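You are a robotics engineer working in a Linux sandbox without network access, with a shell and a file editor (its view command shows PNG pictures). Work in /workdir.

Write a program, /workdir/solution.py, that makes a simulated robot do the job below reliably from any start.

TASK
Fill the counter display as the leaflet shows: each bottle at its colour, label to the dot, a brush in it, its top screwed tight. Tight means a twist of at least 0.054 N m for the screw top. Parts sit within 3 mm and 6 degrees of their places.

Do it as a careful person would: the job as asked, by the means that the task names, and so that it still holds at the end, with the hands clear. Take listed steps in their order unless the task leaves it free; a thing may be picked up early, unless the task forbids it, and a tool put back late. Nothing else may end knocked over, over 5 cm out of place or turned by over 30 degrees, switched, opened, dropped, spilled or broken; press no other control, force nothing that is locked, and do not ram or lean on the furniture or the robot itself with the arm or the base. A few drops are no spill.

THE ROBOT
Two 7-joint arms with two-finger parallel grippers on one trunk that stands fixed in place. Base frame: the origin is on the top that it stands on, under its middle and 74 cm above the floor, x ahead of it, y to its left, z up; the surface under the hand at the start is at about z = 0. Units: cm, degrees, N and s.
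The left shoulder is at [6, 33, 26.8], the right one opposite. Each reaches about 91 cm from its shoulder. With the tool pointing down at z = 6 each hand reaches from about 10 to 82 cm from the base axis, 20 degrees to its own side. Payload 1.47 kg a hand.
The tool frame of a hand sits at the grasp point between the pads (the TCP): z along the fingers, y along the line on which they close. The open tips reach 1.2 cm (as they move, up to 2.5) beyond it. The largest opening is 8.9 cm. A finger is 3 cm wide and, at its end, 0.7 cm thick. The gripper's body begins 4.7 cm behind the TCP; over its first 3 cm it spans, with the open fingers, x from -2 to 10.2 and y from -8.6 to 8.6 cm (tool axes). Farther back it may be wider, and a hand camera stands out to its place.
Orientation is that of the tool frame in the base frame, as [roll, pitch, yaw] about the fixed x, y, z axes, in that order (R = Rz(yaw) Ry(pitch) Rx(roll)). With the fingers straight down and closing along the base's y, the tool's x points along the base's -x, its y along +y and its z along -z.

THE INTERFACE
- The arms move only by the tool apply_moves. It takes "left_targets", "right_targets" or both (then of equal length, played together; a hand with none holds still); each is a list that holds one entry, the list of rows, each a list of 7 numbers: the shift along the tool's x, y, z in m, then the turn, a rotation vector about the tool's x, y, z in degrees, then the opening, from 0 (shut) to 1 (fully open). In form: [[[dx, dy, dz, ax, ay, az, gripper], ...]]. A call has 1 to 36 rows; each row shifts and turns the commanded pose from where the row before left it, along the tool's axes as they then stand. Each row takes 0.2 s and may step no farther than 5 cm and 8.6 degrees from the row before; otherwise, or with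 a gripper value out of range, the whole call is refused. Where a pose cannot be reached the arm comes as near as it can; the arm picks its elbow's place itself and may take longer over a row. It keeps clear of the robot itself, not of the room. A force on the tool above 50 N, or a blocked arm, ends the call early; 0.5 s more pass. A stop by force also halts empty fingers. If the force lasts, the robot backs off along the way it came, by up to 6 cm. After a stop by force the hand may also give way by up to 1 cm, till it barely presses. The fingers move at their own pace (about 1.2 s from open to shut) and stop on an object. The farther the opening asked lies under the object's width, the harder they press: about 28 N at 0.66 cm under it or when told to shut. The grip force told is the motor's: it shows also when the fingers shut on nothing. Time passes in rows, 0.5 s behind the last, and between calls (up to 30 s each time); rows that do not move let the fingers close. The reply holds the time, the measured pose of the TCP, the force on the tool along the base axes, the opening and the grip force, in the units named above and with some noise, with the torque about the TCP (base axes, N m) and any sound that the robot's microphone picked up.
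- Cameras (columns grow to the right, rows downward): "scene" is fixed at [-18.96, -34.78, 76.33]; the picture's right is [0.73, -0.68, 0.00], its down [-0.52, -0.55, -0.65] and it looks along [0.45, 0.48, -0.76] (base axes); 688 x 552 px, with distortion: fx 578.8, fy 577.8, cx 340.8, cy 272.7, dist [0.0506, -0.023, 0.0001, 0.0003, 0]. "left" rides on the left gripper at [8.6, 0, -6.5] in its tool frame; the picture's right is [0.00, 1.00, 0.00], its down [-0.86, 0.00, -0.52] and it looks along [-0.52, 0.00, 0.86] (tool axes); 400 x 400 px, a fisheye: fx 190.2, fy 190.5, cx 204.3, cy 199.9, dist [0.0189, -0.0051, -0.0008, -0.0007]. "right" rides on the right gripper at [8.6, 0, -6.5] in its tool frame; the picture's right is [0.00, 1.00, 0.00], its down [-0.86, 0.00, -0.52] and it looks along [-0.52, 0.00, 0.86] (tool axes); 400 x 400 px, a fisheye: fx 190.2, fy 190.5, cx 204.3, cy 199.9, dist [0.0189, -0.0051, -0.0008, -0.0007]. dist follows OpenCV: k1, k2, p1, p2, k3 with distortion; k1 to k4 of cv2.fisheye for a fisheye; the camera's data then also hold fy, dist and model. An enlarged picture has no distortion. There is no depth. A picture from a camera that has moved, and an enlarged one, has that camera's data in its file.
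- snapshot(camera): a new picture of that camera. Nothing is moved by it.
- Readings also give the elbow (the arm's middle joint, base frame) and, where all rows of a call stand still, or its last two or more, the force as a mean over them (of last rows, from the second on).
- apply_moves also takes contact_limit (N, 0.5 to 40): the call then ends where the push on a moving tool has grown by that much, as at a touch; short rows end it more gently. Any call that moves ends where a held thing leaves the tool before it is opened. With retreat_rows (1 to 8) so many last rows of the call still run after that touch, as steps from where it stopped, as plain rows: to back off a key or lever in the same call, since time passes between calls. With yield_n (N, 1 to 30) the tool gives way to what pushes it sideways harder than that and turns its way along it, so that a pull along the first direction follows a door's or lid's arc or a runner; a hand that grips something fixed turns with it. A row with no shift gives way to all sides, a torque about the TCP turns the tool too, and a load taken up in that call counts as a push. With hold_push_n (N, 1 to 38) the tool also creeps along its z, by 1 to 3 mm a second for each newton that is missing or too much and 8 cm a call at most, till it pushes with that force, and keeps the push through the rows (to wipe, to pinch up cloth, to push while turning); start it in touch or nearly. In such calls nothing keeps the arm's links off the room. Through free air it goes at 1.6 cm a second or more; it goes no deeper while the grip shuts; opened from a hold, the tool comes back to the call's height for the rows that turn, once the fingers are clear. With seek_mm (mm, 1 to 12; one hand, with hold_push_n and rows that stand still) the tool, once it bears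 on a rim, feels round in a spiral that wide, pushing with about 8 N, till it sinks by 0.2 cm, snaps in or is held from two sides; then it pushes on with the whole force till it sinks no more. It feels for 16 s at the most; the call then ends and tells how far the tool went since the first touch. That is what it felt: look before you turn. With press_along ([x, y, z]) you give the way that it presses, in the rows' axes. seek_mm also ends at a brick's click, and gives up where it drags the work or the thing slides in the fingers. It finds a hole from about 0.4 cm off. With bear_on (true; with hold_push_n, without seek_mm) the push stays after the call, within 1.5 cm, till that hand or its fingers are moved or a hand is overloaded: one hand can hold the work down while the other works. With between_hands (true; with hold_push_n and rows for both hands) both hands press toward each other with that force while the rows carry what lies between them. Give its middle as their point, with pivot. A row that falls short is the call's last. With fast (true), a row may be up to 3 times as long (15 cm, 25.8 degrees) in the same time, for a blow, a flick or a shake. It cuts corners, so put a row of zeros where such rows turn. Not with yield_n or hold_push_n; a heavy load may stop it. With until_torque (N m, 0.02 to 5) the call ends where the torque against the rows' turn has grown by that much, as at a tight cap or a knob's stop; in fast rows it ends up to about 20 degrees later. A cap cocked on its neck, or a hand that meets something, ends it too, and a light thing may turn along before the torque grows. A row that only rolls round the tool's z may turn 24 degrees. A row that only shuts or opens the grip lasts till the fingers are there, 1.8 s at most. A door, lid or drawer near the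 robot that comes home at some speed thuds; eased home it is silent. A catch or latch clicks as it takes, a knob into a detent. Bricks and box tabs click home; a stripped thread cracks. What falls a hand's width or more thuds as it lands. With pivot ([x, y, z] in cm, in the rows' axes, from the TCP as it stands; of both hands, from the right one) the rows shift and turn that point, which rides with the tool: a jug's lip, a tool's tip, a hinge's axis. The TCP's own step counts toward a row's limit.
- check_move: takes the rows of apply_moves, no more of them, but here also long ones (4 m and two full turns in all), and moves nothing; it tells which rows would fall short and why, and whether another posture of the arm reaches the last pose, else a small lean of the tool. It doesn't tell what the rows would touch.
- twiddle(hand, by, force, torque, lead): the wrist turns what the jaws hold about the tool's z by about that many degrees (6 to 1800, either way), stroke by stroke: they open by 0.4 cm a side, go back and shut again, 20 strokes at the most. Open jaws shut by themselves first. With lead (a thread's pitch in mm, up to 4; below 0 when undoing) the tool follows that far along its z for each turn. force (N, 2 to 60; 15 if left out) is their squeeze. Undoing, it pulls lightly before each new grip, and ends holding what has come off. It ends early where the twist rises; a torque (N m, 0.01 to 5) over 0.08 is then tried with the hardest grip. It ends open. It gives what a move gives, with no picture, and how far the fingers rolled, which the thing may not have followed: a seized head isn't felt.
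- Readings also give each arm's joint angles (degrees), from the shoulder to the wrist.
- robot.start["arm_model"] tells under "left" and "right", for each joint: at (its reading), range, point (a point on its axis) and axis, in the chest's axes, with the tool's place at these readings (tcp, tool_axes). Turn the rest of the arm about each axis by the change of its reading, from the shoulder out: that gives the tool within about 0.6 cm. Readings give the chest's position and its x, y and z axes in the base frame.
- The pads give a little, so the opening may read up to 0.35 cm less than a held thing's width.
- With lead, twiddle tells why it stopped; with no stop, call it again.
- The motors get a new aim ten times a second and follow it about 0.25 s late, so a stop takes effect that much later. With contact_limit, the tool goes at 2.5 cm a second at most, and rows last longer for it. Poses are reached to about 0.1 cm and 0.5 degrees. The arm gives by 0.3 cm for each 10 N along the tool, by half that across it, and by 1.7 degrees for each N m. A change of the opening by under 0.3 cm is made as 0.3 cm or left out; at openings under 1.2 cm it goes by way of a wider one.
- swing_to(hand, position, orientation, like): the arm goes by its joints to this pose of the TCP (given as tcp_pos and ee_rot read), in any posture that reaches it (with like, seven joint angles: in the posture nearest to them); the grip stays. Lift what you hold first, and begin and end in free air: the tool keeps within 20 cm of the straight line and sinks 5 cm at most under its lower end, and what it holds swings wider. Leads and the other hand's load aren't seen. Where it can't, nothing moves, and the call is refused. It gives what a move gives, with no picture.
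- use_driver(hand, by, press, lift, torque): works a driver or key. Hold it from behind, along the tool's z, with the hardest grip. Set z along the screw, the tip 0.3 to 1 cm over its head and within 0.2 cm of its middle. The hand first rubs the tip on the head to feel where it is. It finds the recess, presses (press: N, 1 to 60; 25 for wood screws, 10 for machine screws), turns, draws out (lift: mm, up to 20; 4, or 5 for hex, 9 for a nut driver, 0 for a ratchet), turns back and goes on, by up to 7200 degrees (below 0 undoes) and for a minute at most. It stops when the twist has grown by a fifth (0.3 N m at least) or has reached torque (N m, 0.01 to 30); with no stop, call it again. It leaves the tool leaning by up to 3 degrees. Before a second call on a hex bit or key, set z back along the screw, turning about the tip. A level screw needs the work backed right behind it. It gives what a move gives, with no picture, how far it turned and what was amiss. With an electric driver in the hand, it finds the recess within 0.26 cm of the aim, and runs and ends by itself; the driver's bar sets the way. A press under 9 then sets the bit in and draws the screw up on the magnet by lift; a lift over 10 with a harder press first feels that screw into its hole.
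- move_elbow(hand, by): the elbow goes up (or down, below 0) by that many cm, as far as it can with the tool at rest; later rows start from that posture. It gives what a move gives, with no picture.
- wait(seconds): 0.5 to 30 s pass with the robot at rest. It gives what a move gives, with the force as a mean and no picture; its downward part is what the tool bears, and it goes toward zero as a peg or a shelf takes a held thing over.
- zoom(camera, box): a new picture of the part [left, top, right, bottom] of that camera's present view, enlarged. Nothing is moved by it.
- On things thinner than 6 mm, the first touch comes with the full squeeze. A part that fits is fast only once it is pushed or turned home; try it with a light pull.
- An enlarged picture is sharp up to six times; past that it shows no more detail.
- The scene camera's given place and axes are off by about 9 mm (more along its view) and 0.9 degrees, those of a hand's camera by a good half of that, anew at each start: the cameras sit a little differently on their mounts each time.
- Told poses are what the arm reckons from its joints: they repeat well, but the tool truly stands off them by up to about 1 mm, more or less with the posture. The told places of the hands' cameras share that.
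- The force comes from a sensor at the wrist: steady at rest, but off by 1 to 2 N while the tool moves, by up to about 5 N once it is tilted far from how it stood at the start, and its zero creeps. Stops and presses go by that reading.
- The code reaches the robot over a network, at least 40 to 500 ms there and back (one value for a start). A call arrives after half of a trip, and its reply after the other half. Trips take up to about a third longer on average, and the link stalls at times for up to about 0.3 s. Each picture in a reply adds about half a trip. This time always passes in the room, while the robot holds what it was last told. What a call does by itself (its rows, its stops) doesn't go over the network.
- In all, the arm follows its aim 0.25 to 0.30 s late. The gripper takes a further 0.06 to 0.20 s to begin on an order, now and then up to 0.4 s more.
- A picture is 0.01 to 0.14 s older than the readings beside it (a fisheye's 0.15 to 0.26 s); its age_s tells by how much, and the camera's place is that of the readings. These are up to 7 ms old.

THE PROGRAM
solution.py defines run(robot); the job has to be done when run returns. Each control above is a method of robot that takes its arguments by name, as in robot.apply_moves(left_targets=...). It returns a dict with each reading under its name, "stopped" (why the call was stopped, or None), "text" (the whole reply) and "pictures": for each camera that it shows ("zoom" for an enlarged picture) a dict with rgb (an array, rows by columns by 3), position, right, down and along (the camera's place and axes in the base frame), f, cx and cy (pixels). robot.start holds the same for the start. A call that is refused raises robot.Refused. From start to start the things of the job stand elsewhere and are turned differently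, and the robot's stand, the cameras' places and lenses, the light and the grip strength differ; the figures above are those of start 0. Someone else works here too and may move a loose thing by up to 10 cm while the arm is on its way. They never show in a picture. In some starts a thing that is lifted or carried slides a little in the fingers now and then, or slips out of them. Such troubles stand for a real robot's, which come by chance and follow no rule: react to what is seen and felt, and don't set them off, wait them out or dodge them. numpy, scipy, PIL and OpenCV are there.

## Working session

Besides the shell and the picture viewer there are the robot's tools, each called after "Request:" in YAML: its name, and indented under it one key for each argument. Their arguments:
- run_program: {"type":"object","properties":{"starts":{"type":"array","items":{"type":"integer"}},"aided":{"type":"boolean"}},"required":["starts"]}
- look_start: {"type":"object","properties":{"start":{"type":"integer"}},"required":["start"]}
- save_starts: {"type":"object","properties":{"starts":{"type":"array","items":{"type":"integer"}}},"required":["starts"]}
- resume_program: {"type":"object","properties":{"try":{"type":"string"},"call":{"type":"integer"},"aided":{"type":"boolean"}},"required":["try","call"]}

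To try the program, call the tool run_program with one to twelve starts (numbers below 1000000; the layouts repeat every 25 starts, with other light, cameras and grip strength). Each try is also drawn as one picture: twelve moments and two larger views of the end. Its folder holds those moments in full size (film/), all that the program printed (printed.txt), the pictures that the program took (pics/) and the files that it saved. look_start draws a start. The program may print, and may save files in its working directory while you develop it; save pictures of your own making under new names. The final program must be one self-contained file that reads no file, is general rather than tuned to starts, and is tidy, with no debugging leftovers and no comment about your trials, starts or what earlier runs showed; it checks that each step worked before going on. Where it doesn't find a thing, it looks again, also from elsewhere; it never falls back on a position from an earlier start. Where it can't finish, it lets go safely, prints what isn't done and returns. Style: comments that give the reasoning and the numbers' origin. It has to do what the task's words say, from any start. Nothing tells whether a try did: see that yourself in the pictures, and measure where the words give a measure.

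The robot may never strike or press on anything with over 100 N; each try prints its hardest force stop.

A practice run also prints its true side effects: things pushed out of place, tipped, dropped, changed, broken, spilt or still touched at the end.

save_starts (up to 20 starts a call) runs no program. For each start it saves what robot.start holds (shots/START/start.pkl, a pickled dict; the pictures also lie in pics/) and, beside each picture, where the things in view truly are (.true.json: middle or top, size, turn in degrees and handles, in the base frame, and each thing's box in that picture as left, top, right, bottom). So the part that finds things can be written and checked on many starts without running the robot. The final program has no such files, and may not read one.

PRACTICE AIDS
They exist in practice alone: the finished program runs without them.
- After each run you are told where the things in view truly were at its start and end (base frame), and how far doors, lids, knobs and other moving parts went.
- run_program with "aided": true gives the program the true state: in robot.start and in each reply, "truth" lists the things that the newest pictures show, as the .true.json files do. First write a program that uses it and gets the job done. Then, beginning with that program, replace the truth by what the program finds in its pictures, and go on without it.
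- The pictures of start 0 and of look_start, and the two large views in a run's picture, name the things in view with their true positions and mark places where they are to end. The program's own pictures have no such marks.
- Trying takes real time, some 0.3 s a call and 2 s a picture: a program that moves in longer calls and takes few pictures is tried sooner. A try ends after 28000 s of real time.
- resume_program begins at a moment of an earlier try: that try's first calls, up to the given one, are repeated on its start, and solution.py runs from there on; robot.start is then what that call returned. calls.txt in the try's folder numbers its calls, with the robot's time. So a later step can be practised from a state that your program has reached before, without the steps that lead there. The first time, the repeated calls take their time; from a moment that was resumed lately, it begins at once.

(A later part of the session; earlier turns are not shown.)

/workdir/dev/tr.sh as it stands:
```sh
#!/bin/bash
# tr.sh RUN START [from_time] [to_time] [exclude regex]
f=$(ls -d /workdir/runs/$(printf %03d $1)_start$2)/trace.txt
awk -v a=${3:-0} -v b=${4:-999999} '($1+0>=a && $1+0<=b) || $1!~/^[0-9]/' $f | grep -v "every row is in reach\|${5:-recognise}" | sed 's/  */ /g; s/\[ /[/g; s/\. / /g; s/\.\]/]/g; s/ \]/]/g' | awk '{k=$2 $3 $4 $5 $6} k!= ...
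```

```bash
cd /workdir; cat src/80_plan.py
```

```text
# ======================================================================================
# Choosing a hand, a grasp and a place
# ======================================================================================

PAD = 1.55      # half a pad's width
HOVER = 7.0     # how far before its work a hand stops to look
SWEEP = 7.0     # how far a thing is pushed where no grasp reaches it

# How much wider than a thing the fingers open to come down, and to let go. The latter
# clears the neighbouring pockets.
OPEN = {"bottle": 1.8, "top": 1.5, "brush": 1.3, "card": 2.8}
LET_GO = {"bottle": 0.8, "top": 1.0, "brush": 1.0, "card": 1.3}

# From how high a thing is put down. The card's foot has to pass over the tops in the display.
DESCENT = {"bottle": HOVER, "top": HOVER, "brush": HOVER, "card": 10.0}

# Grips as (lean of the tool from the thing's axis, height of the pads' lowest corner over
# the thing's foot, how far their other corner reaches past the axis). The heights clear a
# pocket's rim, the table and the rack; the reach clears the table under a lying thing.
GRIPS = {"bottle": [(0, 1.6, PAD)] + [(lean, 1.45, 1.2) for lean in (15, 38, 58, 90)],
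         "top": [(0, 1.2, PAD), (38, 0.35, 0.78), (58, 0.35, 0.78), (90, 0.15, 0.78)],
         "brush": [(0, 4.4, PAD), (15, 4.4, 2.45), (30, 4.4, 2.15), (45, 2.5, 0.52),
                   (58, 2.3, 0.52), (84, 3.0, 0.48), (84, 1.7, 0.48), (115, 4.4, -0.85)],
         "card": [(0, 8.2, PAD)]}
NECK_GRIPS = [(lean, NECK_FROM + 0.15, past)
              for lean, past in ((15, 2.3), (16, 1.0), (26, 1.9), (38, 2.5), (58, 1.7))]
GRASP_YAWS = {"bottle": 45, "top": 15, "brush": 15, "card": 180}    # the step between them

# The most that a posture may cost (an easy one costs under 1). A stop on the table is
# preferred to an awkward posture, where ways are tight and the robot may refuse them.
LIMITS = (2.3, 3.8, 5.3, 7.0, np.inf)


def width_in(kind, grasp):
    """How wide a thing is along the closing line of a grasp."""
    line = np.abs(grasp.R[:, 1])
    if kind in LENGTHS and line[2] > 0.1:
        return LENGTHS[kind] * line[2] + WIDTHS[kind] * norm(line[:2])
    if kind == "bottle" and grasp.at((0, 0, tip_reach(NECK_WIDTH)))[2] > NECK_FROM:
        return NECK_WIDTH
    return BOTTLE_DIAGONAL if kind == "bottle" and line[:2].min() > 0.5 else WIDTHS[kind]


def gripping(lean, low, past, yaw, sign, width):
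    """The tool's pose for a grip, at a yaw and with the camera over or under the fingers."""
    R = tool_down(yaw, sign * lean)
    corner = sign * level(yaw) * (past - 2 * PAD * np.cos(np.radians(lean))) + UP * low
    return Pose(corner + sign * PAD * R[:, 0] - tip_reach(width) * R[:, 2], R)


def grasps(kind, pose, is_cramped):
    """Tool poses in the frame of a thing that stands or lies so, with their costs."""
    for grip, yaw, sign in itertools.product(GRIPS[kind], range(0, 360, GRASP_YAWS[kind]), (1, -1)):
        width = width_in(kind, Pose(R=rot("z", yaw)))
        grasp = gripping(*grip, yaw, sign, width)
        # A top that doesn't stand upright may be taken from its open end as well.
        for each in (grasp, END_FOR_END @ grasp)[:1 + (kind == "top")]:
            if (grip[0] or sign > 0) and is_handy(pose.R @ each.R):
                if not pose.is_upright:
                    yield 2 * (1 + (pose @ each).R[2, 2]), each
                elif width == WIDTHS[kind]:
                    yield grip[0] / 25, each
    # Close to the robot or the furniture, the broad side of the hand has room only at some
    # yaws. These grasps allow more of them, and serve to take a thing to a better place.
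    if kind == "bottle" and pose.is_upright and is_cramped:
        for grip, yaw, sign in itertools.product(NECK_GRIPS, range(0, 360, 15), (1, -1)):
            yield 1 + grip[0] / 25, gripping(*grip, yaw, sign, NECK_WIDTH)
    if kind in LENGTHS and abs(pose.R[2, 2]) < 0.1:
        yield from cross_grasps(kind, pose, is_cramped)


def cross_grasps(kind, pose, is_cramped):
    """A lying thing by its two ends, or askew; then the pads turn it straight as they shut."""
    middle = pose.at((0, 0, LENGTHS[kind] / 2))
    for side, askew, tilt in itertools.product((0, 90, 180, 270), (0, 15, -15, 30, -30),
                                               (0, 25, -25, 45, -45, 58, -58)):
        by_ends = side % 180 > 0
        if by_ends != (askew == 0):
            continue
        R = tool_down(heading(pose.R[:, 2]) + side + askew, tilt)
        # The pads' lowest corner reaches past the axis by as much as in the other grips.
        inside = 0.78 / (abs(R[2, 0]) - R[2, 2])
        width = width_in(kind, Pose(R=pose.R.T @ R))
        tcp = (middle + (inside - tip_reach(width)) * R[:, 2]
               + np.sign(tilt) * (PAD - inside) * R[:, 0])
        cost = 0.5 + abs(tilt) / 60 + abs(askew) / 15
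        yield cost, pose.inverse() @ Pose(tcp, R)
        if by_ends and tilt and is_cramped:     # the pads cover only the nearer half of each end
            yield cost + 0.5, pose.inverse() @ Pose(tcp - 0.8 * unit(R[:, 2] * (1, 1, 0)), R)


def is_handy(R):
    """At the table the pads have to be level, and the fingers to point down by 28 degrees."""
    return abs(R[2, 1]) < 0.05 and R[2, 2] < -0.47


def backed(pose, by=HOVER):
    return pose @ Pose((0, 0, -by))


def lifted(kind, tool):
    """Out of the rack or the rest straight up; off the table, back the way the hand came."""
    return backed(tool, 2.5).raised(1) if kind in ("bottle", "top") else tool.raised(DESCENT[kind])


class Planner:
    """Plans for one thing in the room as it stands, or as if the thing had another pose.

    A thing goes home, to its seat in the display, if some grasp allows that. Else it is
    stood on the open table to be taken anew. If even that can't be done, it is first
    shifted to a better place; a top that stands on its head has to lie in between.
    """

    def __init__(self, room, mover, thing, seat, pose=None):
        self.room, self.mover, self.thing, self.seat = room, mover, thing, seat
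        self.kind, self.pose = thing.kind, pose or thing.pose
        self.display = room.all("display")[0].pose
        self.known = {}

    def goals(self):
        goals = ["home"] if self.thing.is_oriented else []
        goals += ["stand"] if self.kind in ("bottle", "top") else []
        goals += ["lie"] if self.pose.is_inverted else []
        return goals + ([] if self.pose.is_upright else ["shift"])

    def remember(self, name, pose, find):
        key = (name, *np.round(pose.p, 1), *np.round(pose.R, 2).ravel())
            self.known[key] = find()

    def homes(self):
        """Poses in the display; a round thing may sit at any yaw."""
        yaws = range(0, 360, 30) if self.kind in ("top", "brush") else [0]
        places = [(0.0, self.display @ upright(self.seat, yaw)) for yaw in yaws]
        if self.kind == "card":     # both of its faces bear the same print
            places.append((5.0, self.display @ upright(self.seat, 180)))
        return places

    def air(self, points):
        """How far points are from all but this thing."""
        others = [thing for thing in self.room.things if thing is not self.thing]
        solids = Solids(FIXTURES + [box for thing in others for box in thing.boxes()])
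        return np.minimum(solids.distance(points), self.room.furniture.distance(points))

    def free_places(self, stance):
        """Poses on the open table, best within both arms' easy reach."""
        points = grid(np.arange(13, 43, 3), np.arange(-45, 46, 3), [3]).reshape(-1, 3)
        air = self.air(points)
        reach = vec(*[norm((points - hand.arm.shoulder)[:, :2]) for hand in self.room.hands])
        way = norm((points - self.pose.p)[:, :2])
        cost = (np.maximum(9 - air, 0) / 3 + way / 60 + np.maximum(reach.max(axis=0) - 58, 0) / 8
                + np.maximum(28 - reach.min(axis=0), 0) / 5)
        cost[air < 3.5] = np.inf
        if self.pose.is_upright:
            cost[way < 4] = np.inf
        places = []
        while len(places) < 180 and np.isfinite(cost.min()):
            best = points[cost.argmin()]
            places += [(cost.min(), upright(best * (1, 1, 0), yaw) @ stance)
                       for yaw in range(0, 360, 30)]
            cost[norm(points - best) < 7] = np.inf
        return places

    def places(self, goal):
        if goal in ("home", "screw"):
            return self.homes()
        middle = self.pose.at(CORES[self.kind].mean(axis=0))
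        stance = {"stand": Pose(), "lie": LYING.get(self.kind),
                  "shift": self.pose.shifted(-self.room.ground(middle))}[goal]
        return self.remember(("places", goal), self.pose, lambda: self.free_places(stance))

    def leads_on(self, place, goal, limit):
        """Whether the thing can make its next move from this place, with some ease to spare."""
        if goal == "home":
            return True
        if self.kind == "top" and goal == "stand":
            place = upright(place.p)
        planner = Planner(self.room, self.mover, self.thing, self.seat, place)
        planner.known = self.known
        onward = "home" if place.is_upright or self.kind == "brush" else "stand"
        onward = "lie" if place.is_inverted else onward
        return self.remember(("onward", limit), place,
                             lambda: any(planner.takes(onward, limit - 0.3, hasty=True)))

    def reach(self, hand, path, opening):
        """The obstacles, and the best cost and posture for a way down to a tool's pose and up."""
        obstacles = self.remember(hand, Pose(path[1].p.round()), lambda: self.mover.obstacles(
            hand, path[1].p, [self.thing]))
        postures = obstacles.postures(path, hand_balls(opening))
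        return (obstacles, *postures[0][:2]) if postures else (obstacles, np.nan, None)

    def reach_to_take(self, hand, grasp):
        tool = self.pose @ grasp
        path = [backed(tool), tool, lifted(self.kind, tool)]
        return self.reach(hand, path, width_in(self.kind, grasp) + OPEN[self.kind])[1:]

    def reach_to_put(self, hand, grasp, place, goal):
        tool, width = place @ grasp, width_in(self.kind, grasp)
        if self.kind == "brush" and goal == "home" and grasp.R[2, 2] > -0.8:
            tool = tool.raised(1.0)     # the pads stop on the bottle; the brush slides home
        over = backed(tool) if goal == "screw" else tool.raised(DESCENT[self.kind])
        path = [over, tool, backed(tool)]
        obstacles, cost, posture = self.reach(hand, path, width + LET_GO[self.kind])
        if posture is not None and goal in ("home", "screw"):
            balls = hand_balls(width)
            if goal == "home":
                balls = with_load(balls, self.kind, grasp.inverse())
            seen = obstacles.dots_in_sight(self.display, path[0], balls)
            cost += 1.0 / seen if seen else np.nan
        if np.isfinite(cost) and goal == "screw":
            # A top is screwed on by turning the hand about it, best in few strokes.
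            down = hand.arm.follow(posture[None], tool, 8)[0]
            back, forth = (obstacles.free_roll(down, way) for way in (-1, 1))
            cost += 150 / (back + forth) - forth / 300 if back + forth >= 45 else np.nan
        return cost, posture

    def serves(self, grasp, goal):
        """The display takes only a plain grasp; an askew one is too unsure to stand a thing."""
        if goal in ("home", "screw"):
            steep = grasp.R[2, 2] < (-0.5 if self.kind == "brush" else 0.1)
            return steep and width_in(self.kind, grasp) == WIDTHS[self.kind]
        return goal == "shift" or not (self.kind in LENGTHS and 0.1 < abs(grasp.R[2, 1]) < 0.9)

    def puts(self, hand, grasp, goal, limit=np.inf, hasty=False):
        """Each (cost, posture, place) that puts the thing down with this grasp, the best first."""
        def solve(option):
            cost, place = option
            more, posture = self.remember((hand, goal), place @ grasp,
                                          lambda: self.reach_to_put(hand, grasp, place, goal))
            return (more, (cost + more, posture, place)) if more <= limit else None

        places = self.places(goal) if self.serves(grasp, goal) else []
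        options = [(cost, (cost, place)) for cost, place in places
                   if goal in ("home", "screw") or is_handy(place.R @ grasp.R)]
        usual = {"home": 0.7, "screw": -1}.get(goal, 1.5)
        return ranked(options, solve, np.inf if hasty else usual)

    def takes(self, goal, limit, hasty=False):
        """Each (hand, posture, grasp) with which the thing can be put at a goal, the best first."""
        def solve(option):
            hand, grasp = option
            cost, posture = self.remember((hand, "take"), self.pose @ grasp,
                                          lambda: self.reach_to_take(hand, grasp))
            for more, _, _ in self.puts(hand, grasp, goal, limit, hasty) if cost <= limit else ():
                return cost + more, (hand, posture, grasp)
            return None

        options = [(cost + self.mover.cost_of(hand), (hand, grasp))
                   for cost, grasp in grasps(self.kind, self.pose, limit > LIMITS[0])
                   if self.serves(grasp, goal) for hand in self.room.hands]
        return ranked(options, solve, np.inf if hasty else 0.5)

    def best_put(self, hand, grasp, goal, limit):
        """The best (posture, place) from which the thing can go on, or None."""
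        for _, posture, place in itertools.islice(self.puts(hand, grasp, goal, limit), 30):
            if self.leads_on(place, goal, limit):
                return posture, place
        return None

    def best_take(self):
        for limit, goal in itertools.product(LIMITS, self.goals()):
            for hand, posture, grasp in itertools.islice(self.takes(goal, limit), 6):
                if self.best_put(hand, grasp, goal, limit):
                    dbg("plan", goal, limit)  # DBG
                    return hand, posture, grasp
        return None

    def best_sweep(self):
        """(hand, posture, start, end) to push a thing out of a corner with the shut fingers."""
        def solve(option):
            hand, start, end = option
            cost, posture = self.reach(hand, [start.raised(HOVER), start, end], 0.0)[1:]
            return None if posture is None else (cost, (hand, posture, start, end))

        middle, options = self.thing.middle, []
        load, balls = vec(*LOAD_BALLS[self.kind]), hand_balls(0.0)
        pads = balls[balls[:, 2] > 0]
        for yaw in range(0, 360, 15):
            way = level(yaw)
            air = self.air(middle + np.linspace(0, SWEEP, 8)[:, None] * way)
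            if air.min() < min(air[0] - 0.2, 1.5) or air[-1] < 3.5 or middle[0] + SWEEP * way[0] < 5:
                continue
            rear = np.min((self.pose.at(load[:, :3]) - middle) @ way - load[:, 3])
            for turned, tilt, aside in itertools.product((0, 90, 180, 270), (0, 25, -25), (0, 1, -1)):
                R = tool_down(yaw + turned, tilt)
                front, low = np.max(pads[:, :3] @ R.T @ vec(way, -UP).T + pads[:, 3:4], axis=0)
                at = Pose(self.room.ground(middle) + aside * level(yaw + 90) + UP * (low + 0.25), R)
                ends = at.shifted((rear - front - 0.4) * way), at.shifted((SWEEP - front - 1) * way)
                cost = max(8 - air[-1], 0) / 2 + abs(tilt) / 25 + abs(aside)
                options += [(cost, (hand, *ends)) for hand in self.room.hands]
        return next(ranked(options, solve), None)

    def best_screwing(self):
        """(hand, posture, place, grasp) to turn a top; the hand leans only where it must."""
        def solve(option):
            hand, grasp = option
            for cost, posture, place in self.puts(hand, grasp, "screw"):
                return cost, (hand, posture, place, grasp)
            return None

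        # With the TCP on the top's axis, a push down adds nothing to the twist that is read.
        tcp = UP * (GRIPS["top"][0][1] + tip_reach(TOP_WIDTH))
        options = [(self.mover.cost_of(hand) + cost, (hand, Pose(tcp, tool_down(0, lean))))
                   for hand in self.room.hands
                   for cost, lean in ((0, 0), (1.2, 15), (1.2, -15), (1.5, 30), (1.5, -30))]
        return next(ranked(options, solve), None)
```

```bash
cd /workdir; cat src/85_work.py
```

```text
# ======================================================================================
# Taking and putting
# ======================================================================================

# Where a thing's foot sits in the display, and how high above that it would meet the rim
# which it has to pass: a pocket's, a neck's, a brush's head or the slot's.
SEAT_HEIGHTS = {"bottle": 1.2, "brush": 1.9, "top": 5.5}
RIMS = {"bottle": 1.0, "brush": 4.2, "top": 1.6, "card": DISPLAY_TOP - SLOT[2]}
SLIDE = 1.0     # room for a load that has slid down in the fingers

# The task asks for 0.054 N m, and the torque reads to 0.015. The thread runs freely for
# nearly two turns; then its twist rises to 0.1 within 25 degrees, where it bottoms out.
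SNUG, TIGHT = 0.03, 0.075


def seat_of(kind, k):
    return SLOT if kind == "card" else vec(*POCKETS[k][:2], SEAT_HEIGHTS[kind])


def tries(spread, pitch, count):
    """Shifts along two axes, the likeliest first for errors of this spread."""
    steps = pitch * np.arange(-8, 9)
    shifts = grid(steps, steps).reshape(-1, 2)
    return shifts[np.argsort(norm(shifts / spread), kind="stable")[:count]]


class Worker:
    def __init__(self, room, mover, eyes):
        self.room, self.mover, self.eyes = room, mover, eyes

    def grasp(self, hand, thing, tool):
        """From over a thing, go down and shut the fingers on it."""
        hand.width = width_in(thing.kind, thing.pose.inverse() @ tool)
        hand.move(backed(tool, HOVER - 2), rest=0)
        if hand.move(tool, contact_limit=5) and hand.pose.gap(tool)[0] > 0.3:
            hand.move(backed(tool), rest=0)
            raise Missing(thing, thing.middle)
        # A thing that is held over its edges may turn onto its faces.
        hand.grip(min(WIDTHS[thing.kind], hand.width) - 0.8)
        dbg("gripped", thing.kind, hand.side, hand.opening, tool.local(hand.pose.p))  # DBG
        if hand.is_empty or hand.opening > hand.width + 0.3:
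            hand.grip(hand.width + OPEN[thing.kind])
            hand.move(backed(tool), rest=0)
            raise Missing(thing, thing.middle)
        # The pads centre the thing between them, but along them it stays where it was.
        hand.hold = (tool.inverse() @ thing.pose).shifted(-tool.local(hand.pose.p) * (1, 0, 1))
        hand.load, hand.has_missed = thing, False

    def take(self, thing, hand, posture, grasp):
        """Pick a thing up, unless the last look shows it turned otherwise than it seemed."""
        hand.grip(width_in(thing.kind, grasp) + OPEN[thing.kind])
        self.mover.go(hand, posture, backed(thing.pose @ grasp), thing.middle)
        hand.move(backed(thing.pose @ grasp), rest=0)
        view = self.eyes.view(hand.zoom(*sight_of(thing)), thing)
        try:
            self.eyes.confirm(view, thing)
            if read_marks(view, thing):
                dbg("turned otherwise")  # DBG
                return
            tool = thing.pose @ grasp
            hand.check_reach(backed(tool), tool, lifted(thing.kind, tool))
            self.grasp(hand, thing, tool)
        except Missing:
            hand.failed_postures.append(posture)
            raise
        hand.move(lifted(thing.kind, tool), step=2.5, rest=0)
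        hand.zoom(hand.pose.at(hand.hold.at(CORES[thing.kind].mean(axis=0))), 3.5)  # DBG

    def sweep(self, thing, hand, posture, start, end):
        """Push a thing along the table. Where it comes to rest has to be seen afterward."""
        hand.grip(0.0)
        self.mover.go(hand, posture, start.raised(HOVER), thing.middle)
        hand.move(start.raised(HOVER), rest=0)
        hand.check_reach(start, end)
        if not hand.move(start, step=0.4, contact_limit=4):
            hand.move(end, step=0.4, contact_limit=6)
        near = thing.middle + hand.aim.p - start.p
        hand.move(hand.aim.raised(HOVER), rest=0)
        raise Missing(thing, near)

    @staticmethod
    def let_go(hand, kind):
        hand.load = None
        hand.grip(hand.width + LET_GO[kind])
        hand.aim = hand.pose
        hand.move(backed(hand.aim, 3), step=1.5, rest=0)
        hand.move(backed(hand.aim, HOVER - 3), rest=0)

    def carry(self, hand, posture, place):
        """Bring the load over a place; gives the tool's pose for that place."""
        tool = place @ hand.hold.inverse()
        self.mover.go(hand, posture, tool.raised(DESCENT[hand.load.kind]), tool.p)
        hand.move(tool.raised(DESCENT[hand.load.kind]), rest=0)
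        hand.check_reach(tool, backed(tool))
        hand.zoom(hand.pose.at(hand.hold.at(CORES[hand.load.kind].mean(axis=0))), 3.5)  # DBG
        return tool

    @staticmethod
    def touch_down(hand, tool, rim=0.0, limit=3.0, step=0.18):
        """Go down to just under a pose, slowly from where the load may meet a rim.

        Gives how far over the pose the hand has stopped.
        """
        slow_from = tool.raised(rim + SLIDE)
        if hand.aim.p[2] < slow_from.p[2] + 0.1 or not hand.move(slow_from, step=0.5, rest=0,
                                                                 contact_limit=4):
            hand.move(tool.raised(-0.5), step=step, contact_limit=limit)
        return hand.pose.p[2] - tool.p[2]

    def set_down(self, hand, posture, place):
        thing = hand.load
        height = self.touch_down(hand, self.carry(hand, posture, place))
        dbg("set down", thing.kind, height, hand.reading("wrist_force"))  # DBG
        thing.pose = place
        self.let_go(hand, thing.kind)

    def insert(self, hand, posture, place, k):
        """Put the load into the display, which is measured again from right over the place."""
        thing, display = hand.load, self.room.all("display")[0]
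        seat = display.pose.inverse() @ place
        self.carry(hand, posture, place)
        self.eyes.measure_display(hand, seat.p)
        place = display.pose @ seat
        over = (place @ hand.hold.inverse()).raised(DESCENT[thing.kind])
        hand.move(over, rest=0)
        try:
            {"bottle": self.sink_in, "brush": self.dip_in, "top": self.cap,
             "card": self.slot_in}[thing.kind](hand, place)
        except Trouble:
            hand.has_missed = True
            hand.move(hand.aim.raised(over.p[2] - hand.aim.p[2]), rest=0)
            raise
        thing.pose, thing.base, thing.home, thing.troubles = place, display, k, 0
        self.let_go(hand, thing.kind)

    def tighten(self, top, hand, posture, place, grasp):
        """Take hold from above of a top that sits on its bottle, and screw it on."""
        display = self.room.all("display")[0]
        seat = display.pose.inverse() @ place
        hand.grip(TOP_WIDTH + LET_GO["top"])
        self.mover.go(hand, posture, backed(place @ grasp), place.p)
        self.eyes.measure_display(hand, seat.p)
        top.pose = display.pose @ seat
        hand.check_reach(backed(top.pose @ grasp), top.pose @ grasp)
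        self.grasp(hand, top, top.pose @ grasp)
        hand.load = None    # the bottle bears it
        wrist = Wrist(hand, self.mover.obstacles(hand, skip=[top]), grasp)
        try:
            top.is_tight = wrist.screw()
        finally:
            hand.grip(TOP_WIDTH + LET_GO["top"])
            wrist.roll(-wrist.angle)    # the way up is known to be free from there
            self.let_go(hand, "top")
        if not top.is_tight:
            raise Trouble("a top doesn't get tight")

    @staticmethod
    def ease_in(hand, deep_enough):
        """Get a load off the rim on which it rests; tells if the tool has sunk to a height.

        A push alone may do that, and a spiral after it would only drag the display.
        """
        for _ in range(4):
            before = hand.pose.p[2]
            hand.press(8)
            dbg("  pressed", hand.pose.p[2] - deep_enough, hand.reading("wrist_force"))  # DBG
            if before - hand.pose.p[2] < 0.15 or hand.reading("wrist_force")[2] > 5.5:
                break
        if hand.pose.p[2] > deep_enough:
            hand.press(5, seek_mm=5)
            dbg("  sought", hand.pose.p[2] - deep_enough, hand.reading("wrist_force"))  # DBG
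        height = hand.pose.p[2]
        hand.press(3)
        return height <= deep_enough

    def sink_in(self, hand, place):
        """A bottle that lands on its pocket's rim has to sink by the pocket's depth."""
        tool = place @ hand.hold.inverse()
        height = self.touch_down(hand, tool, RIMS["bottle"])
        dbg("feel bottle", height)  # DBG
        if height > 0.6 and not self.ease_in(hand, hand.pose.p[2] - 0.55):
            raise Trouble("the bottle doesn't go into its pocket")

    def dip_in(self, hand, place):
        """A brush is too slender to feel round with: where it lands, try a little beside it."""
        tool = place @ hand.hold.inverse()
        # The pads fix the brush's place across them; along them it is known less well.
        along_pads = np.cross(tool.R[:, 1], UP)
        for along, across in tries((1.0, 0.55), 0.25, 19):
            aim = tool.shifted(along * along_pads + across * tool.R[:, 1])
            hand.move(aim.raised(RIMS["brush"] + SLIDE), rest=0)
            height = self.touch_down(hand, aim, RIMS["brush"], step=0.35)
            dbg("feel brush", along, across, height)  # DBG
            if height < 1.2:
                return
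            hand.move(aim.raised(RIMS["brush"] + SLIDE), rest=0)
        raise Trouble("the brush doesn't go into the bottle")

    def cap(self, hand, place):
        """Get a top over the brush's head and onto the neck.

        The thread takes hold at once, so that lifting the top then would pull the bottle out.
        To be sure of each height, a touch on the head first tells how far the top has slid.
        """
        tool = place @ hand.hold.inverse()
        beside = tool.shifted(0.8 * tool.R[:, 1])
        hand.move(beside.raised(HOVER - 1), rest=0)
        slid = self.touch_down(hand, beside.raised(RIMS["top"]))
        if slid < -0.4:
            raise Trouble("the top meets no brush's head")
        tool = tool.raised(slid)
        hand.move(hand.aim.raised(0.5), tool.raised(RIMS["top"] + 0.5))
        self.touch_down(hand, tool, RIMS["top"])
        dbg("feel top", slid, hand.pose.p[2] - tool.p[2])  # DBG
        # Once it is past the head, that guides it onto the neck.
        if not self.ease_in(hand, tool.p[2] + 0.9):
            raise Trouble("the top doesn't go over the brush's head")

    def slot_in(self, hand, place):
        """The slot is only 0.1 cm wider and longer than the card, so one corner goes in first.

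        With that corner drawn against the slot's end, the other one just clears the rim.
        """
        rim, half = place.raised(RIMS["card"]), vec(CARD_LENGTH / 2, 0, 0)

        def tool(end, lean, inset, across, depth, yaw=0.0):
            """One corner leads by a lean, so far from its end of the slot and under the rim."""
            corner = Pose(end * half + (-end * inset, across, -depth),
                          rot("z", yaw) @ rot("y", end * lean))
            return rim @ corner @ Pose(-end * half) @ hand.hold.inverse()

        def corner(end):
            return rim.local((hand.pose @ hand.hold).at(end * half))

        # Touching the display beside the slot tells how the card now sits in the fingers.
        end = np.sign(hand.hold.R[0, 0])
        hand.move(tool(-end, 6, 0, 0.7, -8), rest=0)
        heights = {}
        for each in (-end, end):
            hand.move(tool(each, 6, 0, 0.7, -SLIDE - 0.8), rest=0)
            hand.move(tool(each, 6, 0, 0.7, 1.3), step=0.1, contact_limit=1.5)
            heights[each] = corner(each)[2]
            hand.move(hand.aim.raised(1.0), rest=0)
        droop = np.degrees((heights[1] - heights[-1]) / CARD_LENGTH)
        dbg("card heights", heights, droop)  # DBG
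        hand.hold = hand.hold @ Pose((0, 0, -(heights[1] + heights[-1]) / 2), rot("y", droop))

        # The joints stick and slip by as much as the slot's play, so each dab goes where the
        # slot is likeliest after the places that the earlier ones have really met.
        places = np.arange(-0.6, 0.6, 0.01)
        odds = np.exp(-np.abs(places) / 0.15)
        for _ in range(40):
            across = places[ndimage.gaussian_filter1d(odds, 3).argmax()]
            hand.move(tool(end, 6, 1.5, across, -0.35), rest=0)
            hand.move(tool(end, 6, 1.5, across, 0.5), step=0.08, contact_limit=1.5)
            dbg("corner", across, corner(end))  # DBG
            if corner(end)[2] < -0.3:
                across = corner(end)[1]
                break
            odds[np.abs(places - corner(end)[1]) < 0.04] *= 0.2
            odds[np.abs(places - across) < 0.04] *= 0.8
            hand.move(tool(end, 6, 1.5, across, -0.35), rest=0)
        else:
            raise Trouble("the card's corner doesn't find the slot")
        if not hand.move(tool(end, 6, -1.2, across, 0.5), step=0.08, contact_limit=2):
            raise Trouble("the card's corner doesn't find the slot's end")
        wall = CARD_LENGTH / 2 - end * corner(end)[0]
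        dbg("wall", wall, corner(end), hand.reading("wrist_force"))  # DBG
        for press, yaw in ((0.12, 0), (0.2, 0), (0.15, 0.4), (0.15, -0.4), (0.3, 0)):
            hand.move(tool(end, 3.5, wall - press, across, 0.5, yaw), angle=1.0)
            dbg("  pressed", hand.reading("wrist_force"), hand.reading("ft_torque"))  # DBG
            hand.move(tool(end, 0, wall - press, across, 0.5, yaw), angle=0.25, contact_limit=3.5)
            dbg("level", press, yaw, corner(end), corner(-end), hand.reading("wrist_force"), hand.reading("ft_torque"))  # DBG
            if corner(-end)[2] > -0.3:
                continue
            # A card that hugs a wall of the slot may catch on it halfway down.
            for aside in (0.0, 0.06, -0.06, 0.12, -0.12):
                hand.move(tool(end, 0, wall + 0.04, across + aside, 0.6, yaw))
                floor = tool(end, 0, wall + 0.04, across + aside, RIMS["card"], yaw)
                height = self.touch_down(hand, floor, 0, 5, 0.12)
                dbg("card down", aside, height, hand.reading("wrist_force"), hand.reading("ft_torque"))  # DBG
                if height < 0.2:
                    return
                if height > 0.6:    # the other corner rests on the rim after all
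                    break
        raise Trouble("the card doesn't go down into the slot")


class Wrist:
    """Turns a hand about a top that it holds from above."""

    def __init__(self, hand, obstacles, grasp):
        self.hand, self.obstacles = hand, obstacles
        self.angle = 0.0    # how far it has turned, all strokes summed
        self.down = -UP @ grasp.R   # the top's axis in the tool frame

    def twist(self):
        return float(self.hand.reading("ft_torque")[2])

    def stroke(self, by):
        return [self.hand.aim @ Pose(R=turn(angle * self.down))
                for angle in np.linspace(0, by, 2 + int(abs(by) // 120))[1:]]

    def room(self, way):
        room = self.obstacles.free_roll(self.hand.posture, way)
        while room > 0 and not self.hand.reaches(*self.stroke(way * room)):
            room -= 15 * (1 + room // 90)
        return max(room, 0)

    def roll(self, by, angle=None, **how):
        """Only rows that roll about the tool's own axis may be longer than usual."""
        start = self.hand.pose
        try:
            angle = angle or (23.5 if self.down[2] > 0.999 else 8.0)
            return self.hand.move(*self.stroke(by), angle=angle, **how)
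        finally:
            self.angle += by + wrap(rotvec(start.R.T @ self.hand.pose.R) @ self.down - by)

    def screw(self):
        """Turn the top stroke by stroke, and at last by small steps. Tells if it got tight."""
        self.roll(0, rest=4)
        slack, end, turned = self.twist(), self.room(1), 0.0
        twists = None   # those read after each small step, once a stroke has met resistance
        while turned < 1000 and len(twists or []) < 12:
            if end - self.angle < 10:
                self.hand.grip(TOP_WIDTH + LET_GO["top"])
                end, room = self.angle, self.room(-1)
                if room < 30:
                    return False
                self.roll(-room, rest=4)
                slack = self.twist()
                self.hand.grip(TOP_WIDTH - 0.8)
            before = self.angle
            if twists is None:
                # A light push follows the thread. The arm runs on for a quarter of a second
                # after a stop, so it turns slowly.
                if self.roll(min(end - self.angle, 165), angle=5.0, rest=0, until_torque=0.05,
                             hold_push_n=3, press_along=self.down.tolist()):
                    twists = [0.0]
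            else:
                self.roll(4.0, rest=3)
                twists.append(self.twist() - slack)
                if np.mean(twists[-2:]) > TIGHT:
                    dbg("screw tight", turned, np.array(twists))  # DBG
                    # The twist has turned the bottle to the end of its play in the pocket.
                    self.roll(-4.0)
                    return True
                if len(twists) > 5 and max(twists[-3:]) < SNUG:
                    dbg("screw false alarm", turned, np.array(twists))  # DBG
                    twists = None
            turned += max(self.angle - before, 2.0)
        dbg("screw fails", turned, np.array(twists or []))  # DBG
        return False
```

```bash
cd /workdir; cat src/90_job.py; cat dev/wrap.py dev/few.py dev/full.py dev/drop1.py
```

```text
# ======================================================================================
# Finding the things, at first and again
# ======================================================================================

# The leaflet's steps in their order, and how many things each of them takes.
STEPS = {"bottle": 6, "brush": 6, "top": 6, "card": 1}


class Finder:
    def __init__(self, room, mover, eyes):
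        self.room, self.mover, self.eyes = room, mover, eyes

    def lacks(self, *kinds):
        return any(len(self.room.all(kind)) < STEPS[kind] for kind in kinds)

    def look_round(self):
        """Find the display, learn the cameras on it, and map the table on both sides."""
        room, eyes = self.room, self.eyes
        for hand in room.hands:
            hand.move(hand.aim.raised(max(33 - hand.aim.p[2], 0)), rest=0)
            eyes.add(hand.snapshot())
        display = eyes.find_display()
        for hand in sorted(room.hands, key=self.mover.cost_of):
            display = eyes.learn_camera(hand, display)
            side = np.sign(hand.arm.shoulder[1])
            for x, y in ((46, 8), (46, 32), (42, 54), (22, 38)):
                eyes.overview(x, display.p[1] + side * y, hands=[hand])
            eyes.overview(12, side * 14, hands=[hand])
        room.things = [Thing("display", display)]
        table = TableMap(eyes.survey)
        self.find_blocks(table)
        room.furniture.carve(eyes.survey, room.things)
        self.find_small_things(table)
        room.furniture.carve(eyes.survey, room.things)

    def find_blocks(self, table, kinds=("rack", "rest"), near=None):
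        """Find the rack with its brushes and the rest with its card, or note that they moved."""
        for kind in kinds:
            known = self.room.all(kind)
            others = [thing for thing in self.room.things
                      if thing not in known and thing.base not in known]
            pose = table.find_block(kind, others, near, 15)
            if pose is not None and known:
                if abs(wrap(pose.yaw - known[0].pose.yaw)) > 90:
                    pose = pose @ upright((0, 0, 0), 180)
                self.room.shift(known[0], pose)
            elif pose is not None:
                block = Thing(kind, pose)
                rider, seats = ("brush", RACK_HOLES) if kind == "rack" else ("card", [UP * 0.6])
                self.room.things += [block] + [Thing(rider, pose @ Pose(p), block) for p in seats]

    def find_at(self, spot, reach=2.0):
        """Look closely at a spot. Tells if a thing was there that wasn't known."""
        thing = self.eyes.examine(spot, reach)
        if thing is None or not self.lacks(thing.kind) or any(
                norm(thing.middle - other.middle) < 1.5 for other in self.room.things):
            return False
        dbg("found", thing.kind, thing.middle, thing.pose.R[2, 2], truth_of(thing.kind, thing.middle))  # DBG
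        self.room.things.append(thing)
        return True

    def find_small_things(self, table, near=None, most_misses=8):
        spots = table.spots(self.room.things)
        dbg("spots", np.array([score for score, _ in spots[:18]]))  # DBG
        for _, spot in spots:
            if not self.lacks("bottle", "brush", "top") or most_misses == 0:
                break
            is_near = near is None or norm((spot - near)[:2]) < 16
            if is_near and all(norm((thing.middle - spot)[:2]) > 2.2 for thing in self.room.things):
                most_misses -= not self.find_at(spot)

    def find_on_blocks(self, near=None):
        """What has dropped may lie on the display or the rack, where the map doesn't show it."""
        spots = [block.middle + x * block.pose.R[:, 0]
                 for kind, xs in (("display", (-12, -4, 4, 12)), ("rack", (-2, 2)))
                 for block in self.room.all(kind) for x in xs]
        for spot in spots:
            if self.lacks("bottle", "brush", "top") and (near is None or norm(spot - near) < 25):
                self.find_at(spot, 6.0)

    def map_again(self, near=None):
        """A new map, about a place or of the whole table."""
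        self.eyes.survey = []
        if near is None:
            middle = self.room.all("display")[0].middle[1]
            places = [(x, middle + y) for y in range(-42, 43, 21) for x in (14, 30, 46)]
        else:
            x, y = np.clip(near[0], 14, 36), near[1]
            places = [(x - 6, y - 14), (x + 10, y - 10), (x, y), (x + 10, y + 10), (x - 6, y + 14)]
        for x, y in places:
            self.eyes.overview(x, y)
        self.room.furniture.carve(self.eyes.survey, self.room.things)
        return TableMap(self.eyes.survey)

    def search_table(self):
        table = self.map_again()
        self.find_blocks(table, [kind for kind in ("rack", "rest") if not self.room.all(kind)])
        self.find_small_things(table, most_misses=4)
        self.find_on_blocks()
        self.find_small_things(table, most_misses=12)

    def find_again(self, thing, near):
        """A thing may have been moved by 10 cm, or have dropped from the hand."""
        if thing.kind == "display":
            self.room.shift(thing, self.eyes.find_display(thing.pose))
            return
        if thing.base is not None and thing.home is None:
            block, before = thing.base, thing.base.pose
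            thing.has_stayed = self.eyes.is_in_seat(thing)
            if thing.has_stayed:
                return
            self.find_blocks(self.map_again(block.middle), [block.kind], block.pose.p)
            if before.gap(block.pose)[0] > 0.5 or thing.kind == "card":
                return
        self.room.things.remove(thing)
        if not self.find_at(near, 4.0):
            self.find_small_things(self.map_again(near), near, most_misses=3)
            self.find_on_blocks(near)
        again = self.room.things[-1]
        if again.kind == thing.kind and norm(again.middle - thing.middle) < 0.5:
            again.has_stayed, again.troubles = True, thing.troubles


# ======================================================================================
# The job
# ======================================================================================

class Job:
    def __init__(self, robot):
        self.link = Link(robot)
        self.room = Room([Hand(self.link, side) for side in ("left", "right")])
        self.mover = Mover(self.room)
        self.eyes = Eyes(self.room, self.mover)
        self.finder = Finder(self.room, self.mover, self.eyes)
        self.worker = Worker(self.room, self.mover, self.eyes)

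    def done(self, kind):
        return [thing for thing in self.room.all(kind)
                if thing.home is not None and (kind != "top" or thing.is_tight)]

    def pocket_for(self, thing):
        """A bottle goes by its colour; brushes and tops go into the next open bottle."""
        others = self.room.all(thing.kind)
        free = sorted(set(range(len(POCKETS))) - {other.home for other in others})
        if thing.kind != "bottle":
            if _S.get("few"): free = [k for k in free if k in {b.home for b in self.room.all("bottle")}]  # DBG
            return free[0]
        loose = [bottle for bottle in others if bottle.home is None]
        dots = vec(*[np.median(self.eyes.dot_colours[k], axis=0) for k in free])
        _, best = linear_sum_assignment(norm(vec(*[b.colour for b in loose])[:, None] - dots))
        return free[best[loose.index(thing)]]

    def bring(self, thing):
        """One move of a thing: into the display if that can be done, else to a free place."""
        k = self.pocket_for(thing)
        hand = next((hand for hand in self.room.hands if hand.load is thing), None)
        if hand is None:
            self.eyes.study(thing)
            planner = Planner(self.room, self.mover, thing, seat_of(thing.kind, k))
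            plan = planner.best_take()
            is_stuck = thing.troubles > 0 if plan is None else thing.troubles % 6 == 5
            sweep = is_stuck and thing.base is None and planner.best_sweep()
            if sweep:
                dbg("SWEEP", thing.kind, thing.middle, sweep[0].side, sweep[2].p, sweep[3].p)  # DBG
                return self.worker.sweep(thing, *sweep)
            if plan is None:    # more pictures may show more room, or the thing as it really is
                self.finder.map_again(thing.middle)
                raise Missing(thing, thing.middle)
            hand, posture, grasp = plan
            dbg("TAKE", thing.kind, k, thing.middle, hand.side, "lean", np.degrees(np.arccos(-grasp.R[2, 2] * 0.9999999)), posture.round())  # DBG
            self.worker.take(thing, hand, posture, grasp)
            if hand.load is None:
                return None
        planner = Planner(self.room, self.mover, thing, seat_of(thing.kind, k))
        plans = list(itertools.product(LIMITS, planner.goals()))
        # What didn't get home may sit askew in the fingers; it is better taken anew.
        for limit, goal in sorted(plans, key=lambda plan: hand.has_missed and plan[1] == "home"):
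            plan = planner.best_put(hand, hand.hold.inverse(), goal, limit + 0.4)
            if plan: dbg("PUT", goal, limit, plan[1].p, plan[0].round())  # DBG
            if plan and goal == "home":
                return self.worker.insert(hand, *plan, k)
            if plan:
                return self.worker.set_down(hand, *plan)
        self.put_back(hand)
        raise Trouble(f"there is no way on for the {thing.kind}")

    def put_back(self, hand):
        """Set a load down where it was taken from."""
        planner, place = Planner(self.room, self.mover, hand.load, None), hand.load.pose
        _, posture = planner.reach_to_put(hand, hand.hold.inverse(), place, "back")
        if posture is None:
            raise Trouble(f"there is no way back for the {hand.load.kind}")
        self.worker.set_down(hand, posture, place)

    def tighten(self, top):
        plan = Planner(self.room, self.mover, top, seat_of("top", top.home)).best_screwing()
        if plan is None:
            raise Trouble("no hand can turn a top")
        dbg("TIGHTEN", plan[0].side, plan[1].round(), np.degrees(np.arcsin(plan[3].R[0, 2])))  # DBG
        self.worker.tighten(top, *plan)

    def next_thing(self, kind):
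        """What a hand holds; else the nearest thing, leaving those that gave trouble for last."""
        here = (self.mover.working or self.room.hands[0]).pose.p
        held = [hand.load for hand in self.room.hands if hand.load is not None]
        waiting = held or [thing for thing in self.room.all(kind) if thing not in self.done(kind)]
        return min(waiting, default=None,
                   key=lambda thing: (thing.troubles, thing.home is None, norm(thing.middle - here)))

    def step(self, kind):
        """One of the leaflet's steps. After any trouble it looks again and plans anew."""
        missing, searches, troubles = None, 0, 0
        for _ in range(70):
            thing, count = self.next_thing(kind), len(self.done(kind))
            if count == STEPS[kind]:
                return
            if troubles > 12 or (thing is None and searches > 2):
                break
            try:
                if missing is not None:
                    missing, lost = None, missing
                    self.finder.find_again(lost.thing, lost.near)
                elif thing is None or (self.finder.lacks(kind) and searches == 0):
                    searches += 1
                    self.finder.search_table()
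                elif thing.home is not None:
                    self.tighten(thing)
                else:
                    self.bring(thing)
            except SETBACKS as trouble:
                if not isinstance(trouble, Trouble): dbg("GLITCH", _tb.format_exc())  # DBG
                dbg("TROUBLE", trouble); dump(self, "trouble")  # DBG
                missing = trouble if isinstance(trouble, Missing) else None
                troubles += 1
                if thing is not None:
                    thing.troubles += 1
            if len(self.done(kind)) > count:
                dbg("DONE", kind, count + 1, truth_of(kind, thing.middle))  # DBG
                searches = troubles = 0
                for hand in self.room.hands:
                    hand.failed_postures = []
        raise Trouble(f"a {kind} can't be found or brought to its place")

    def do(self):
        for tries_left in (2, 1, 0):
            try:
                self.finder.look_round()
                break
            except SETBACKS as trouble:
                dbg("TROUBLE", trouble)  # DBG
                self.eyes.forget()
                if not tries_left:
                    raise
        dump(self, "seen")  # DBG
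        for kind in STEPS:
            self.step(kind)

    def withdraw(self):
        """Set down what is still held, and take both arms up and away from the table."""
        for hand in self.room.hands:
            with contextlib.suppress(*SETBACKS):
                if hand.load is not None:
                    self.put_back(hand)
        for hand in sorted(self.room.hands, key=self.mover.cost_of):
            with contextlib.suppress(*SETBACKS):
                self.mover.park(hand, vec(60, 0, 0))


def run(robot):
    job = Job(robot)
    try:
        job.do()
        print("The display is filled.")
    except SETBACKS as trouble:
        left = [f"{count - len(job.done(kind))} x {kind}" for kind, count in STEPS.items()
                if len(job.done(kind)) < count]
        print(f"Not done: {', '.join(left)}, as {trouble}.")
    job.withdraw()
# ---- development wrapper ----
import pickle as _pk, time as _tm, sys as _sys, traceback as _tb
np.set_printoptions(precision=2,suppress=True,linewidth=250)
_S={'log':[],'t':0,'f':None,'truth':None,'link':None}
def dbg(*a):
    if _S['f'] is None: _S['f']=open('trace.txt','w')
    print('%.0f'%_S['t'],*[round(float(x),2) if isinstance(x,(float,np.floating)) else x for x in a],file=_S['f'],flush=True)
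_call=Link.call
def _logged(self,control,**a):
    _S['link']=self; q0=control=='swing_to' and self.readings[a['hand']+'_joint angles']
    try: r=_call(self,control,**a)
    except Trouble as e:
        h=a.get('hand'); dbg('REFUSED',control,e,h and np.array(a.get('like',[])),h and self.readings[h+'_joint angles'],h and self.readings[('left' if h=='right' else 'right')+'_joint angles']); raise
    _S['t']=self.readings['time']; _S['n']=_S.get('n',0)+1
    if control=='swing_to':
        _S.setdefault('swings',[]).append(dict(t=_S['t'],hand=a['hand'],q0=q0,like=a['like'],q1=r[a['hand']+'_joint angles'],oq=r[('left' if a['hand']=='right' else 'right')+'_joint angles'],stopped=r['stopped']))
        if r['stopped'] and 'force' in r['stopped']: dbg('CRASH',_S['swings'][-1],r[a['hand']+'_wrist_force'])
    if r.get('truth') is not None: _S['truth']=r['truth']
    odd=[l for l in r['text'].split('\n') if not l.startswith(('left_','right_','chest','time','left joints','right joints','head pan','stops so far')) and 'changed by as much' not in l]
    odd=[l[:200] for l in odd]
    if odd and control not in('snapshot','zoom'): dbg('  TEXT',control,odd)
    if control in('snapshot','zoom'): _S['data']={k:v for k,v in list(r['pictures'].values())[0].items() if k!='rgb'}
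    return r
Link.call=_logged
def _wrap_pic(name):
    f=getattr(Hand,name)
    def g(self,*a):
        p=f(self,*a)
        if p is not None:
            p.n=len(_S['log']); fr=_sys._getframe(1)
            _S['log'].append(dict(tag=fr.f_code.co_name,up=fr.f_back.f_code.co_name,side=self.side,data=_S['data'],tool=(p.tool.p,p.tool.R),truth=_S['truth'],t=_S['t'],args=a,q=self.posture,oq=np.array(self.link.readings[('left' if self.side=='right' else 'right')+'_joint angles']),w=self.opening,load=self.load and (self.load.kind,self.hold.p,self.hold.R),call=_S['n']))
            _S.setdefault('mounts',{})[self.side]=self.mount
        return p
    setattr(Hand,name,g)
_wrap_pic('snapshot'); _wrap_pic('zoom')
def _finish(main):
    def run(robot):
        t0=_tm.time(); _S['start']={k:v for k,v in robot.start.items() if k!='pictures'}
        try: main(robot)
        except Exception: dbg(_tb.format_exc()); print(_tb.format_exc()[-600:])
        _pk.dump(dict(swings=_S.get('swings'),log=_S['log'],start=_S['start'],mounts={s:(m.place,m.twist) for s,m in _S.get('mounts',{}).items()}),open('log.pkl','wb')); dbg('END real',_tm.time()-t0,'cpu',_tm.process_time())
    return run
if 'run' in globals(): run=_finish(run)
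def _state(job):
    def P(p): return p and (p.p,p.R)
    T=job.room.things
    return dict(things=[dict(kind=t.kind,pose=P(t.pose),base=T.index(t.base) if t.base in T else None,home=t.home,marks=t.marks,colour=t.colour) for t in T],
      hands=[dict(side=h.side,load=T.index(h.load) if h.load in T else None,hold=P(h.hold),asked=h.asked,failed=list(h.failed_postures),mount=(h.mount.place,h.mount.twist)) for h in job.room.hands],
      readings={k:v for k,v in job.link.readings.items() if k not in('pictures','truth')},sides=job.room.sides,field=job.room.furniture.field.astype(np.float16),working=job.mover.working and job.mover.working.side,dots=job.eyes.dot_colours)
def dump(job,name):
    _S['k']=_S.get('k',0)+1
    if _S['k']<12: _pk.dump(_state(job),open('state_%s_%d.pkl'%(name,_S['t']),'wb'))
def truth_of(kind,near):
    N={'bottle':'square bottle','brush':'bottle brush insert','top':'screw top','card':'header card','display':'counter display'}
    T=[t for t in _S['truth'] or [] if t['name']==N[kind]]
    t=min(T,key=lambda t:norm(vec(*t['centre'])-near),default=None)
    return t and (vec(*t['centre'])-near,t['yaw'],t['tilt'])

def _few(**counts):
    def do(self):
        self.finder.look_round(); dump(self,'seen'); _S['few']=True; _S['job']=self
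        for kind,n in counts.items():
            if kind=='top' and _S.get('upright_first'):
                for t in self.room.all('top'): t.troubles=-1*t.pose.is_upright
            STEPS[kind]=n; self.step(kind)
    Job.do=do
def _truth(name,near):
    T=[t for t in _S['truth'] or [] if t['name']==name]
    return min(T,key=lambda t:norm(vec(*t['centre'])-near),default=None)
def report(job):
    D=_truth('counter display',vec(0,0,0))
    if not D: return
    P=upright(vec(*D['centre'])*(1,1,0),D['yaw']); d=job.room.all('display')[0].pose
    if abs(wrap(P.yaw-d.yaw))>90: P=P@upright((0,0,0),180)
    P=P@Pose((0,-3.3,0))
    for name,y in (('square bottle',3.2),('bottle brush insert',3.2),('screw top',3.2),('header card',7.42)):
        out=[]
        for t in _S['truth']:
            c=P.local(t['centre'])
            if t['name']==name and abs(c[0])<16 and -2<c[1]<9: out.append('(%.1f %.1f z%.1f y%d t%d)'%((c[0]%5-2.5) if y<5 else c[0],c[1]-y,c[2],wrap(t['yaw']-D['yaw']),t['tilt']))
        dbg('REPORT',name,*out)
_wd=Job.withdraw
def wd(self):
    _wd(self); d=self.room.all('display')[0]
    self.eyes.close_up(d.pose.at((0,3,5)),17,lambda v: abs(v[2]-.64)*4+3+3*v@d.pose.R[:,1],self.room.things)
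    report(self); _wd(self)
Job.withdraw=wd

# test of the recovery: the fingers open for a moment while a thing is carried
_P=dict(bottle=.15,brush=.45,top=.25,card=.5)
_take=Worker.take
def _drop(hand):
    kind=hand.load.kind; at=(hand.pose@hand.hold).p; asked=hand.asked
    hand.grip(hand.width+1.5); hand.grip(asked); dbg('DROP',kind,at); _S['drop']=None; hand.check_load()
def take(self,thing,hand,*a):
    _take(self,thing,hand,*a); _S['drop']=None
    rng=_S.setdefault('rng',np.random.default_rng(int(abs(self.room.all('display')[0].pose.p[0]*1e4))))
    if hand.load is not None and rng.random()<_P[thing.kind] and _S.get('nd'+thing.kind,0)<(1 if thing.kind=='card' else 3):
        _S['nd'+thing.kind]=_S.get('nd'+thing.kind,0)+1
        if thing.kind=='card' or rng.random()<(.2 if thing.kind=='brush' else .4): _drop(hand)
        else: _S['drop']=(hand,rng.uniform(.15,.8))
Worker.take=take
_swing=Hand.swing
def swing(self,posture,pose=None):
    if _S.get('drop') and _S['drop'][0] is self and self.load is not None:
        _swing(self,self.posture+_S['drop'][1]*(posture-self.posture)); _drop(self)
    _swing(self,posture,pose)
Hand.swing=swing
```

```bash
cd /workdir; W=170 dev/tr.sh 42 203 1585 1700; echo ------; W=170 dev/tr.sh 42 221 1570 1830 | head -60
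```

```text
1587 confirm top 0.92 [0.03 -0.01 0] 0.17 1.0
1594 gripped top right 1.87 [0.03 0.1 -0.04]
1595 PUT home 2.3 [23.34 -8.95 5.5] [52 26 5 104 -4 108 -1]
1603 TROUBLE a display isn't where it was
1611 PUT home 2.3 [23.35 -8.88 5.5] [52 26 6 104 -4 108 -1]
1623 PUT home 2.3 [23.37 -8.89 5.5] [52 26 6 104 -4 108 -1]
1635 PUT home 2.3 [23.35 -8.89 5.5] [52 26 6 104 -4 108 -1]
1639 dots [0, 1, 2, 3, 4, 5] [0.08 -0 0] 0.08
1651 feel top 0.05 0.46
1653 pressed -0.91 [0.7 1.2 9]
1659 TIGHTEN right [54 -30 0 156 0 54 -6] 0.0
1664 dots [3, 4, 5] [-0 -0.02 0] -0.05
1670 gripped top right 1.87 [0.01 0.04 -0.06]
------
1571 marks top [2.2 nan]
1571 plan shift 2.3
1571 TAKE top 5 [24.35 50.58 0.95] left lean 90.0 [-44 -32 0 169 -0 42 27]
1583 confirm top 0.85 [-0.02 0.02 0] 0.1 0.86
1588 gripped top left 1.08 [-0 0.07 -0.05]
1590 TROUBLE a top isn't where it was
1618 spots [0.95 0.78 0.78 0.78 0.74 0.73 0.65 0.63 0.45 0.45 0.44 0.43 0.22 0.18 0.17 0.16 0.16 0.16]
1622 found top [22.96 45.7 0.95] 0.0 (array([0.54, -13.2 , 5.75]), 81.0, 0)
1627 marks top [2.04 nan]
1627 plan shift 2.3
1627 TAKE top 5 [22.96 45.7 0.95] left lean 90.0 [-28 -19 11 160 -14 59 -31]
1642 confirm top 0.75 [-0.06 -0.05 0] 0.3 0.6
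1648 gripped top left 3.41 [-0.02 -0.03 -0.01]
1648 PUT shift 2.3 [25.66 -4.43 0.95] [58 18 -1 115 15 69 26]
1662 set down top 0.01 [-0.7 0 1.2]
1665 plan home 2.3
1665 TAKE top 5 [25 -6 0.95] left lean 58.0 [82 30 -5 100 -16 77 -29]
1670 confirm top 0.92 [0.11 0.1 0] 0.22 0.48
1676 gripped top left 1.87 [0.02 -0.02 0.03]
1677 PUT home 2.3 [23.53 7.51 5.5] [81 24 -11 108 -14 104 162]
1678 REFUSED swing_to it found no way there; nothing moved [80.63 23.74 -11.08 108.16 -14.37 103.53 162.13] [77.6, 25.2, -2.0, 105.5, -18.6, 76.4, -28.1] [59.4, -24.8, 0.
1684 dots [0, 1, 2, 3] [0.14 -0.02 0] -0.0
1695 feel top -0.02 0.47
1697 pressed -0.89 [-0.7 -1.1 6.7]
1702 TIGHTEN left [55 -27 -0 154 -0 53 145] 0.0
1706 dots [4, 5] [-0.08 0 0] 0.0
1712 gripped top left 1.85 [0.02 0 -0.04]
1761 TEXT apply_moves ['stopped in row 8 (left hand): the torque grew by the amount asked; the commanded pose is now the measured one']
1764 screw tight 713.1 [0 0.08 0.09]
1770 DONE top 6 (array([-0.05, 4.93, -0.5]), -84.0, 0)
1784 TROUBLE a card isn't where it was
1788 confirm card 1.0 [0.13 0.02 0] 0.55 1.0
1788 plan home 2.3
1788 TAKE card 0 [41.59 4.68 6.1] left lean 0.03 [39 0 0 125 -0 55 -66]
1793 confirm card 1.0 [0.1 0 0] 0.64 0.9
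1798 gripped card left 0.17 [-0.06 0.01 -0]
1800 PUT home 2.3 [27.76 20.07 0.8] [31 -45 0 156 0 69 -59]
1802 dots [1, 2, 3, 4] [-0.01 0.06 0] 0.01
1817 card heights {np.float64(-1.0): np.float64(-0.031439136025680714), np.float64(1.0): np.float64(-0.002136993614455296)} 0.1
1821 corner 0.0 [6.35 0.03 -0.56]
1826 wall 0.03 [7.97 0.08 -0.53] [-0.9 0.7 0.3]
1828 pressed [-0.6 1.6 0.3] [0.17 -0.13 -0.01]
```

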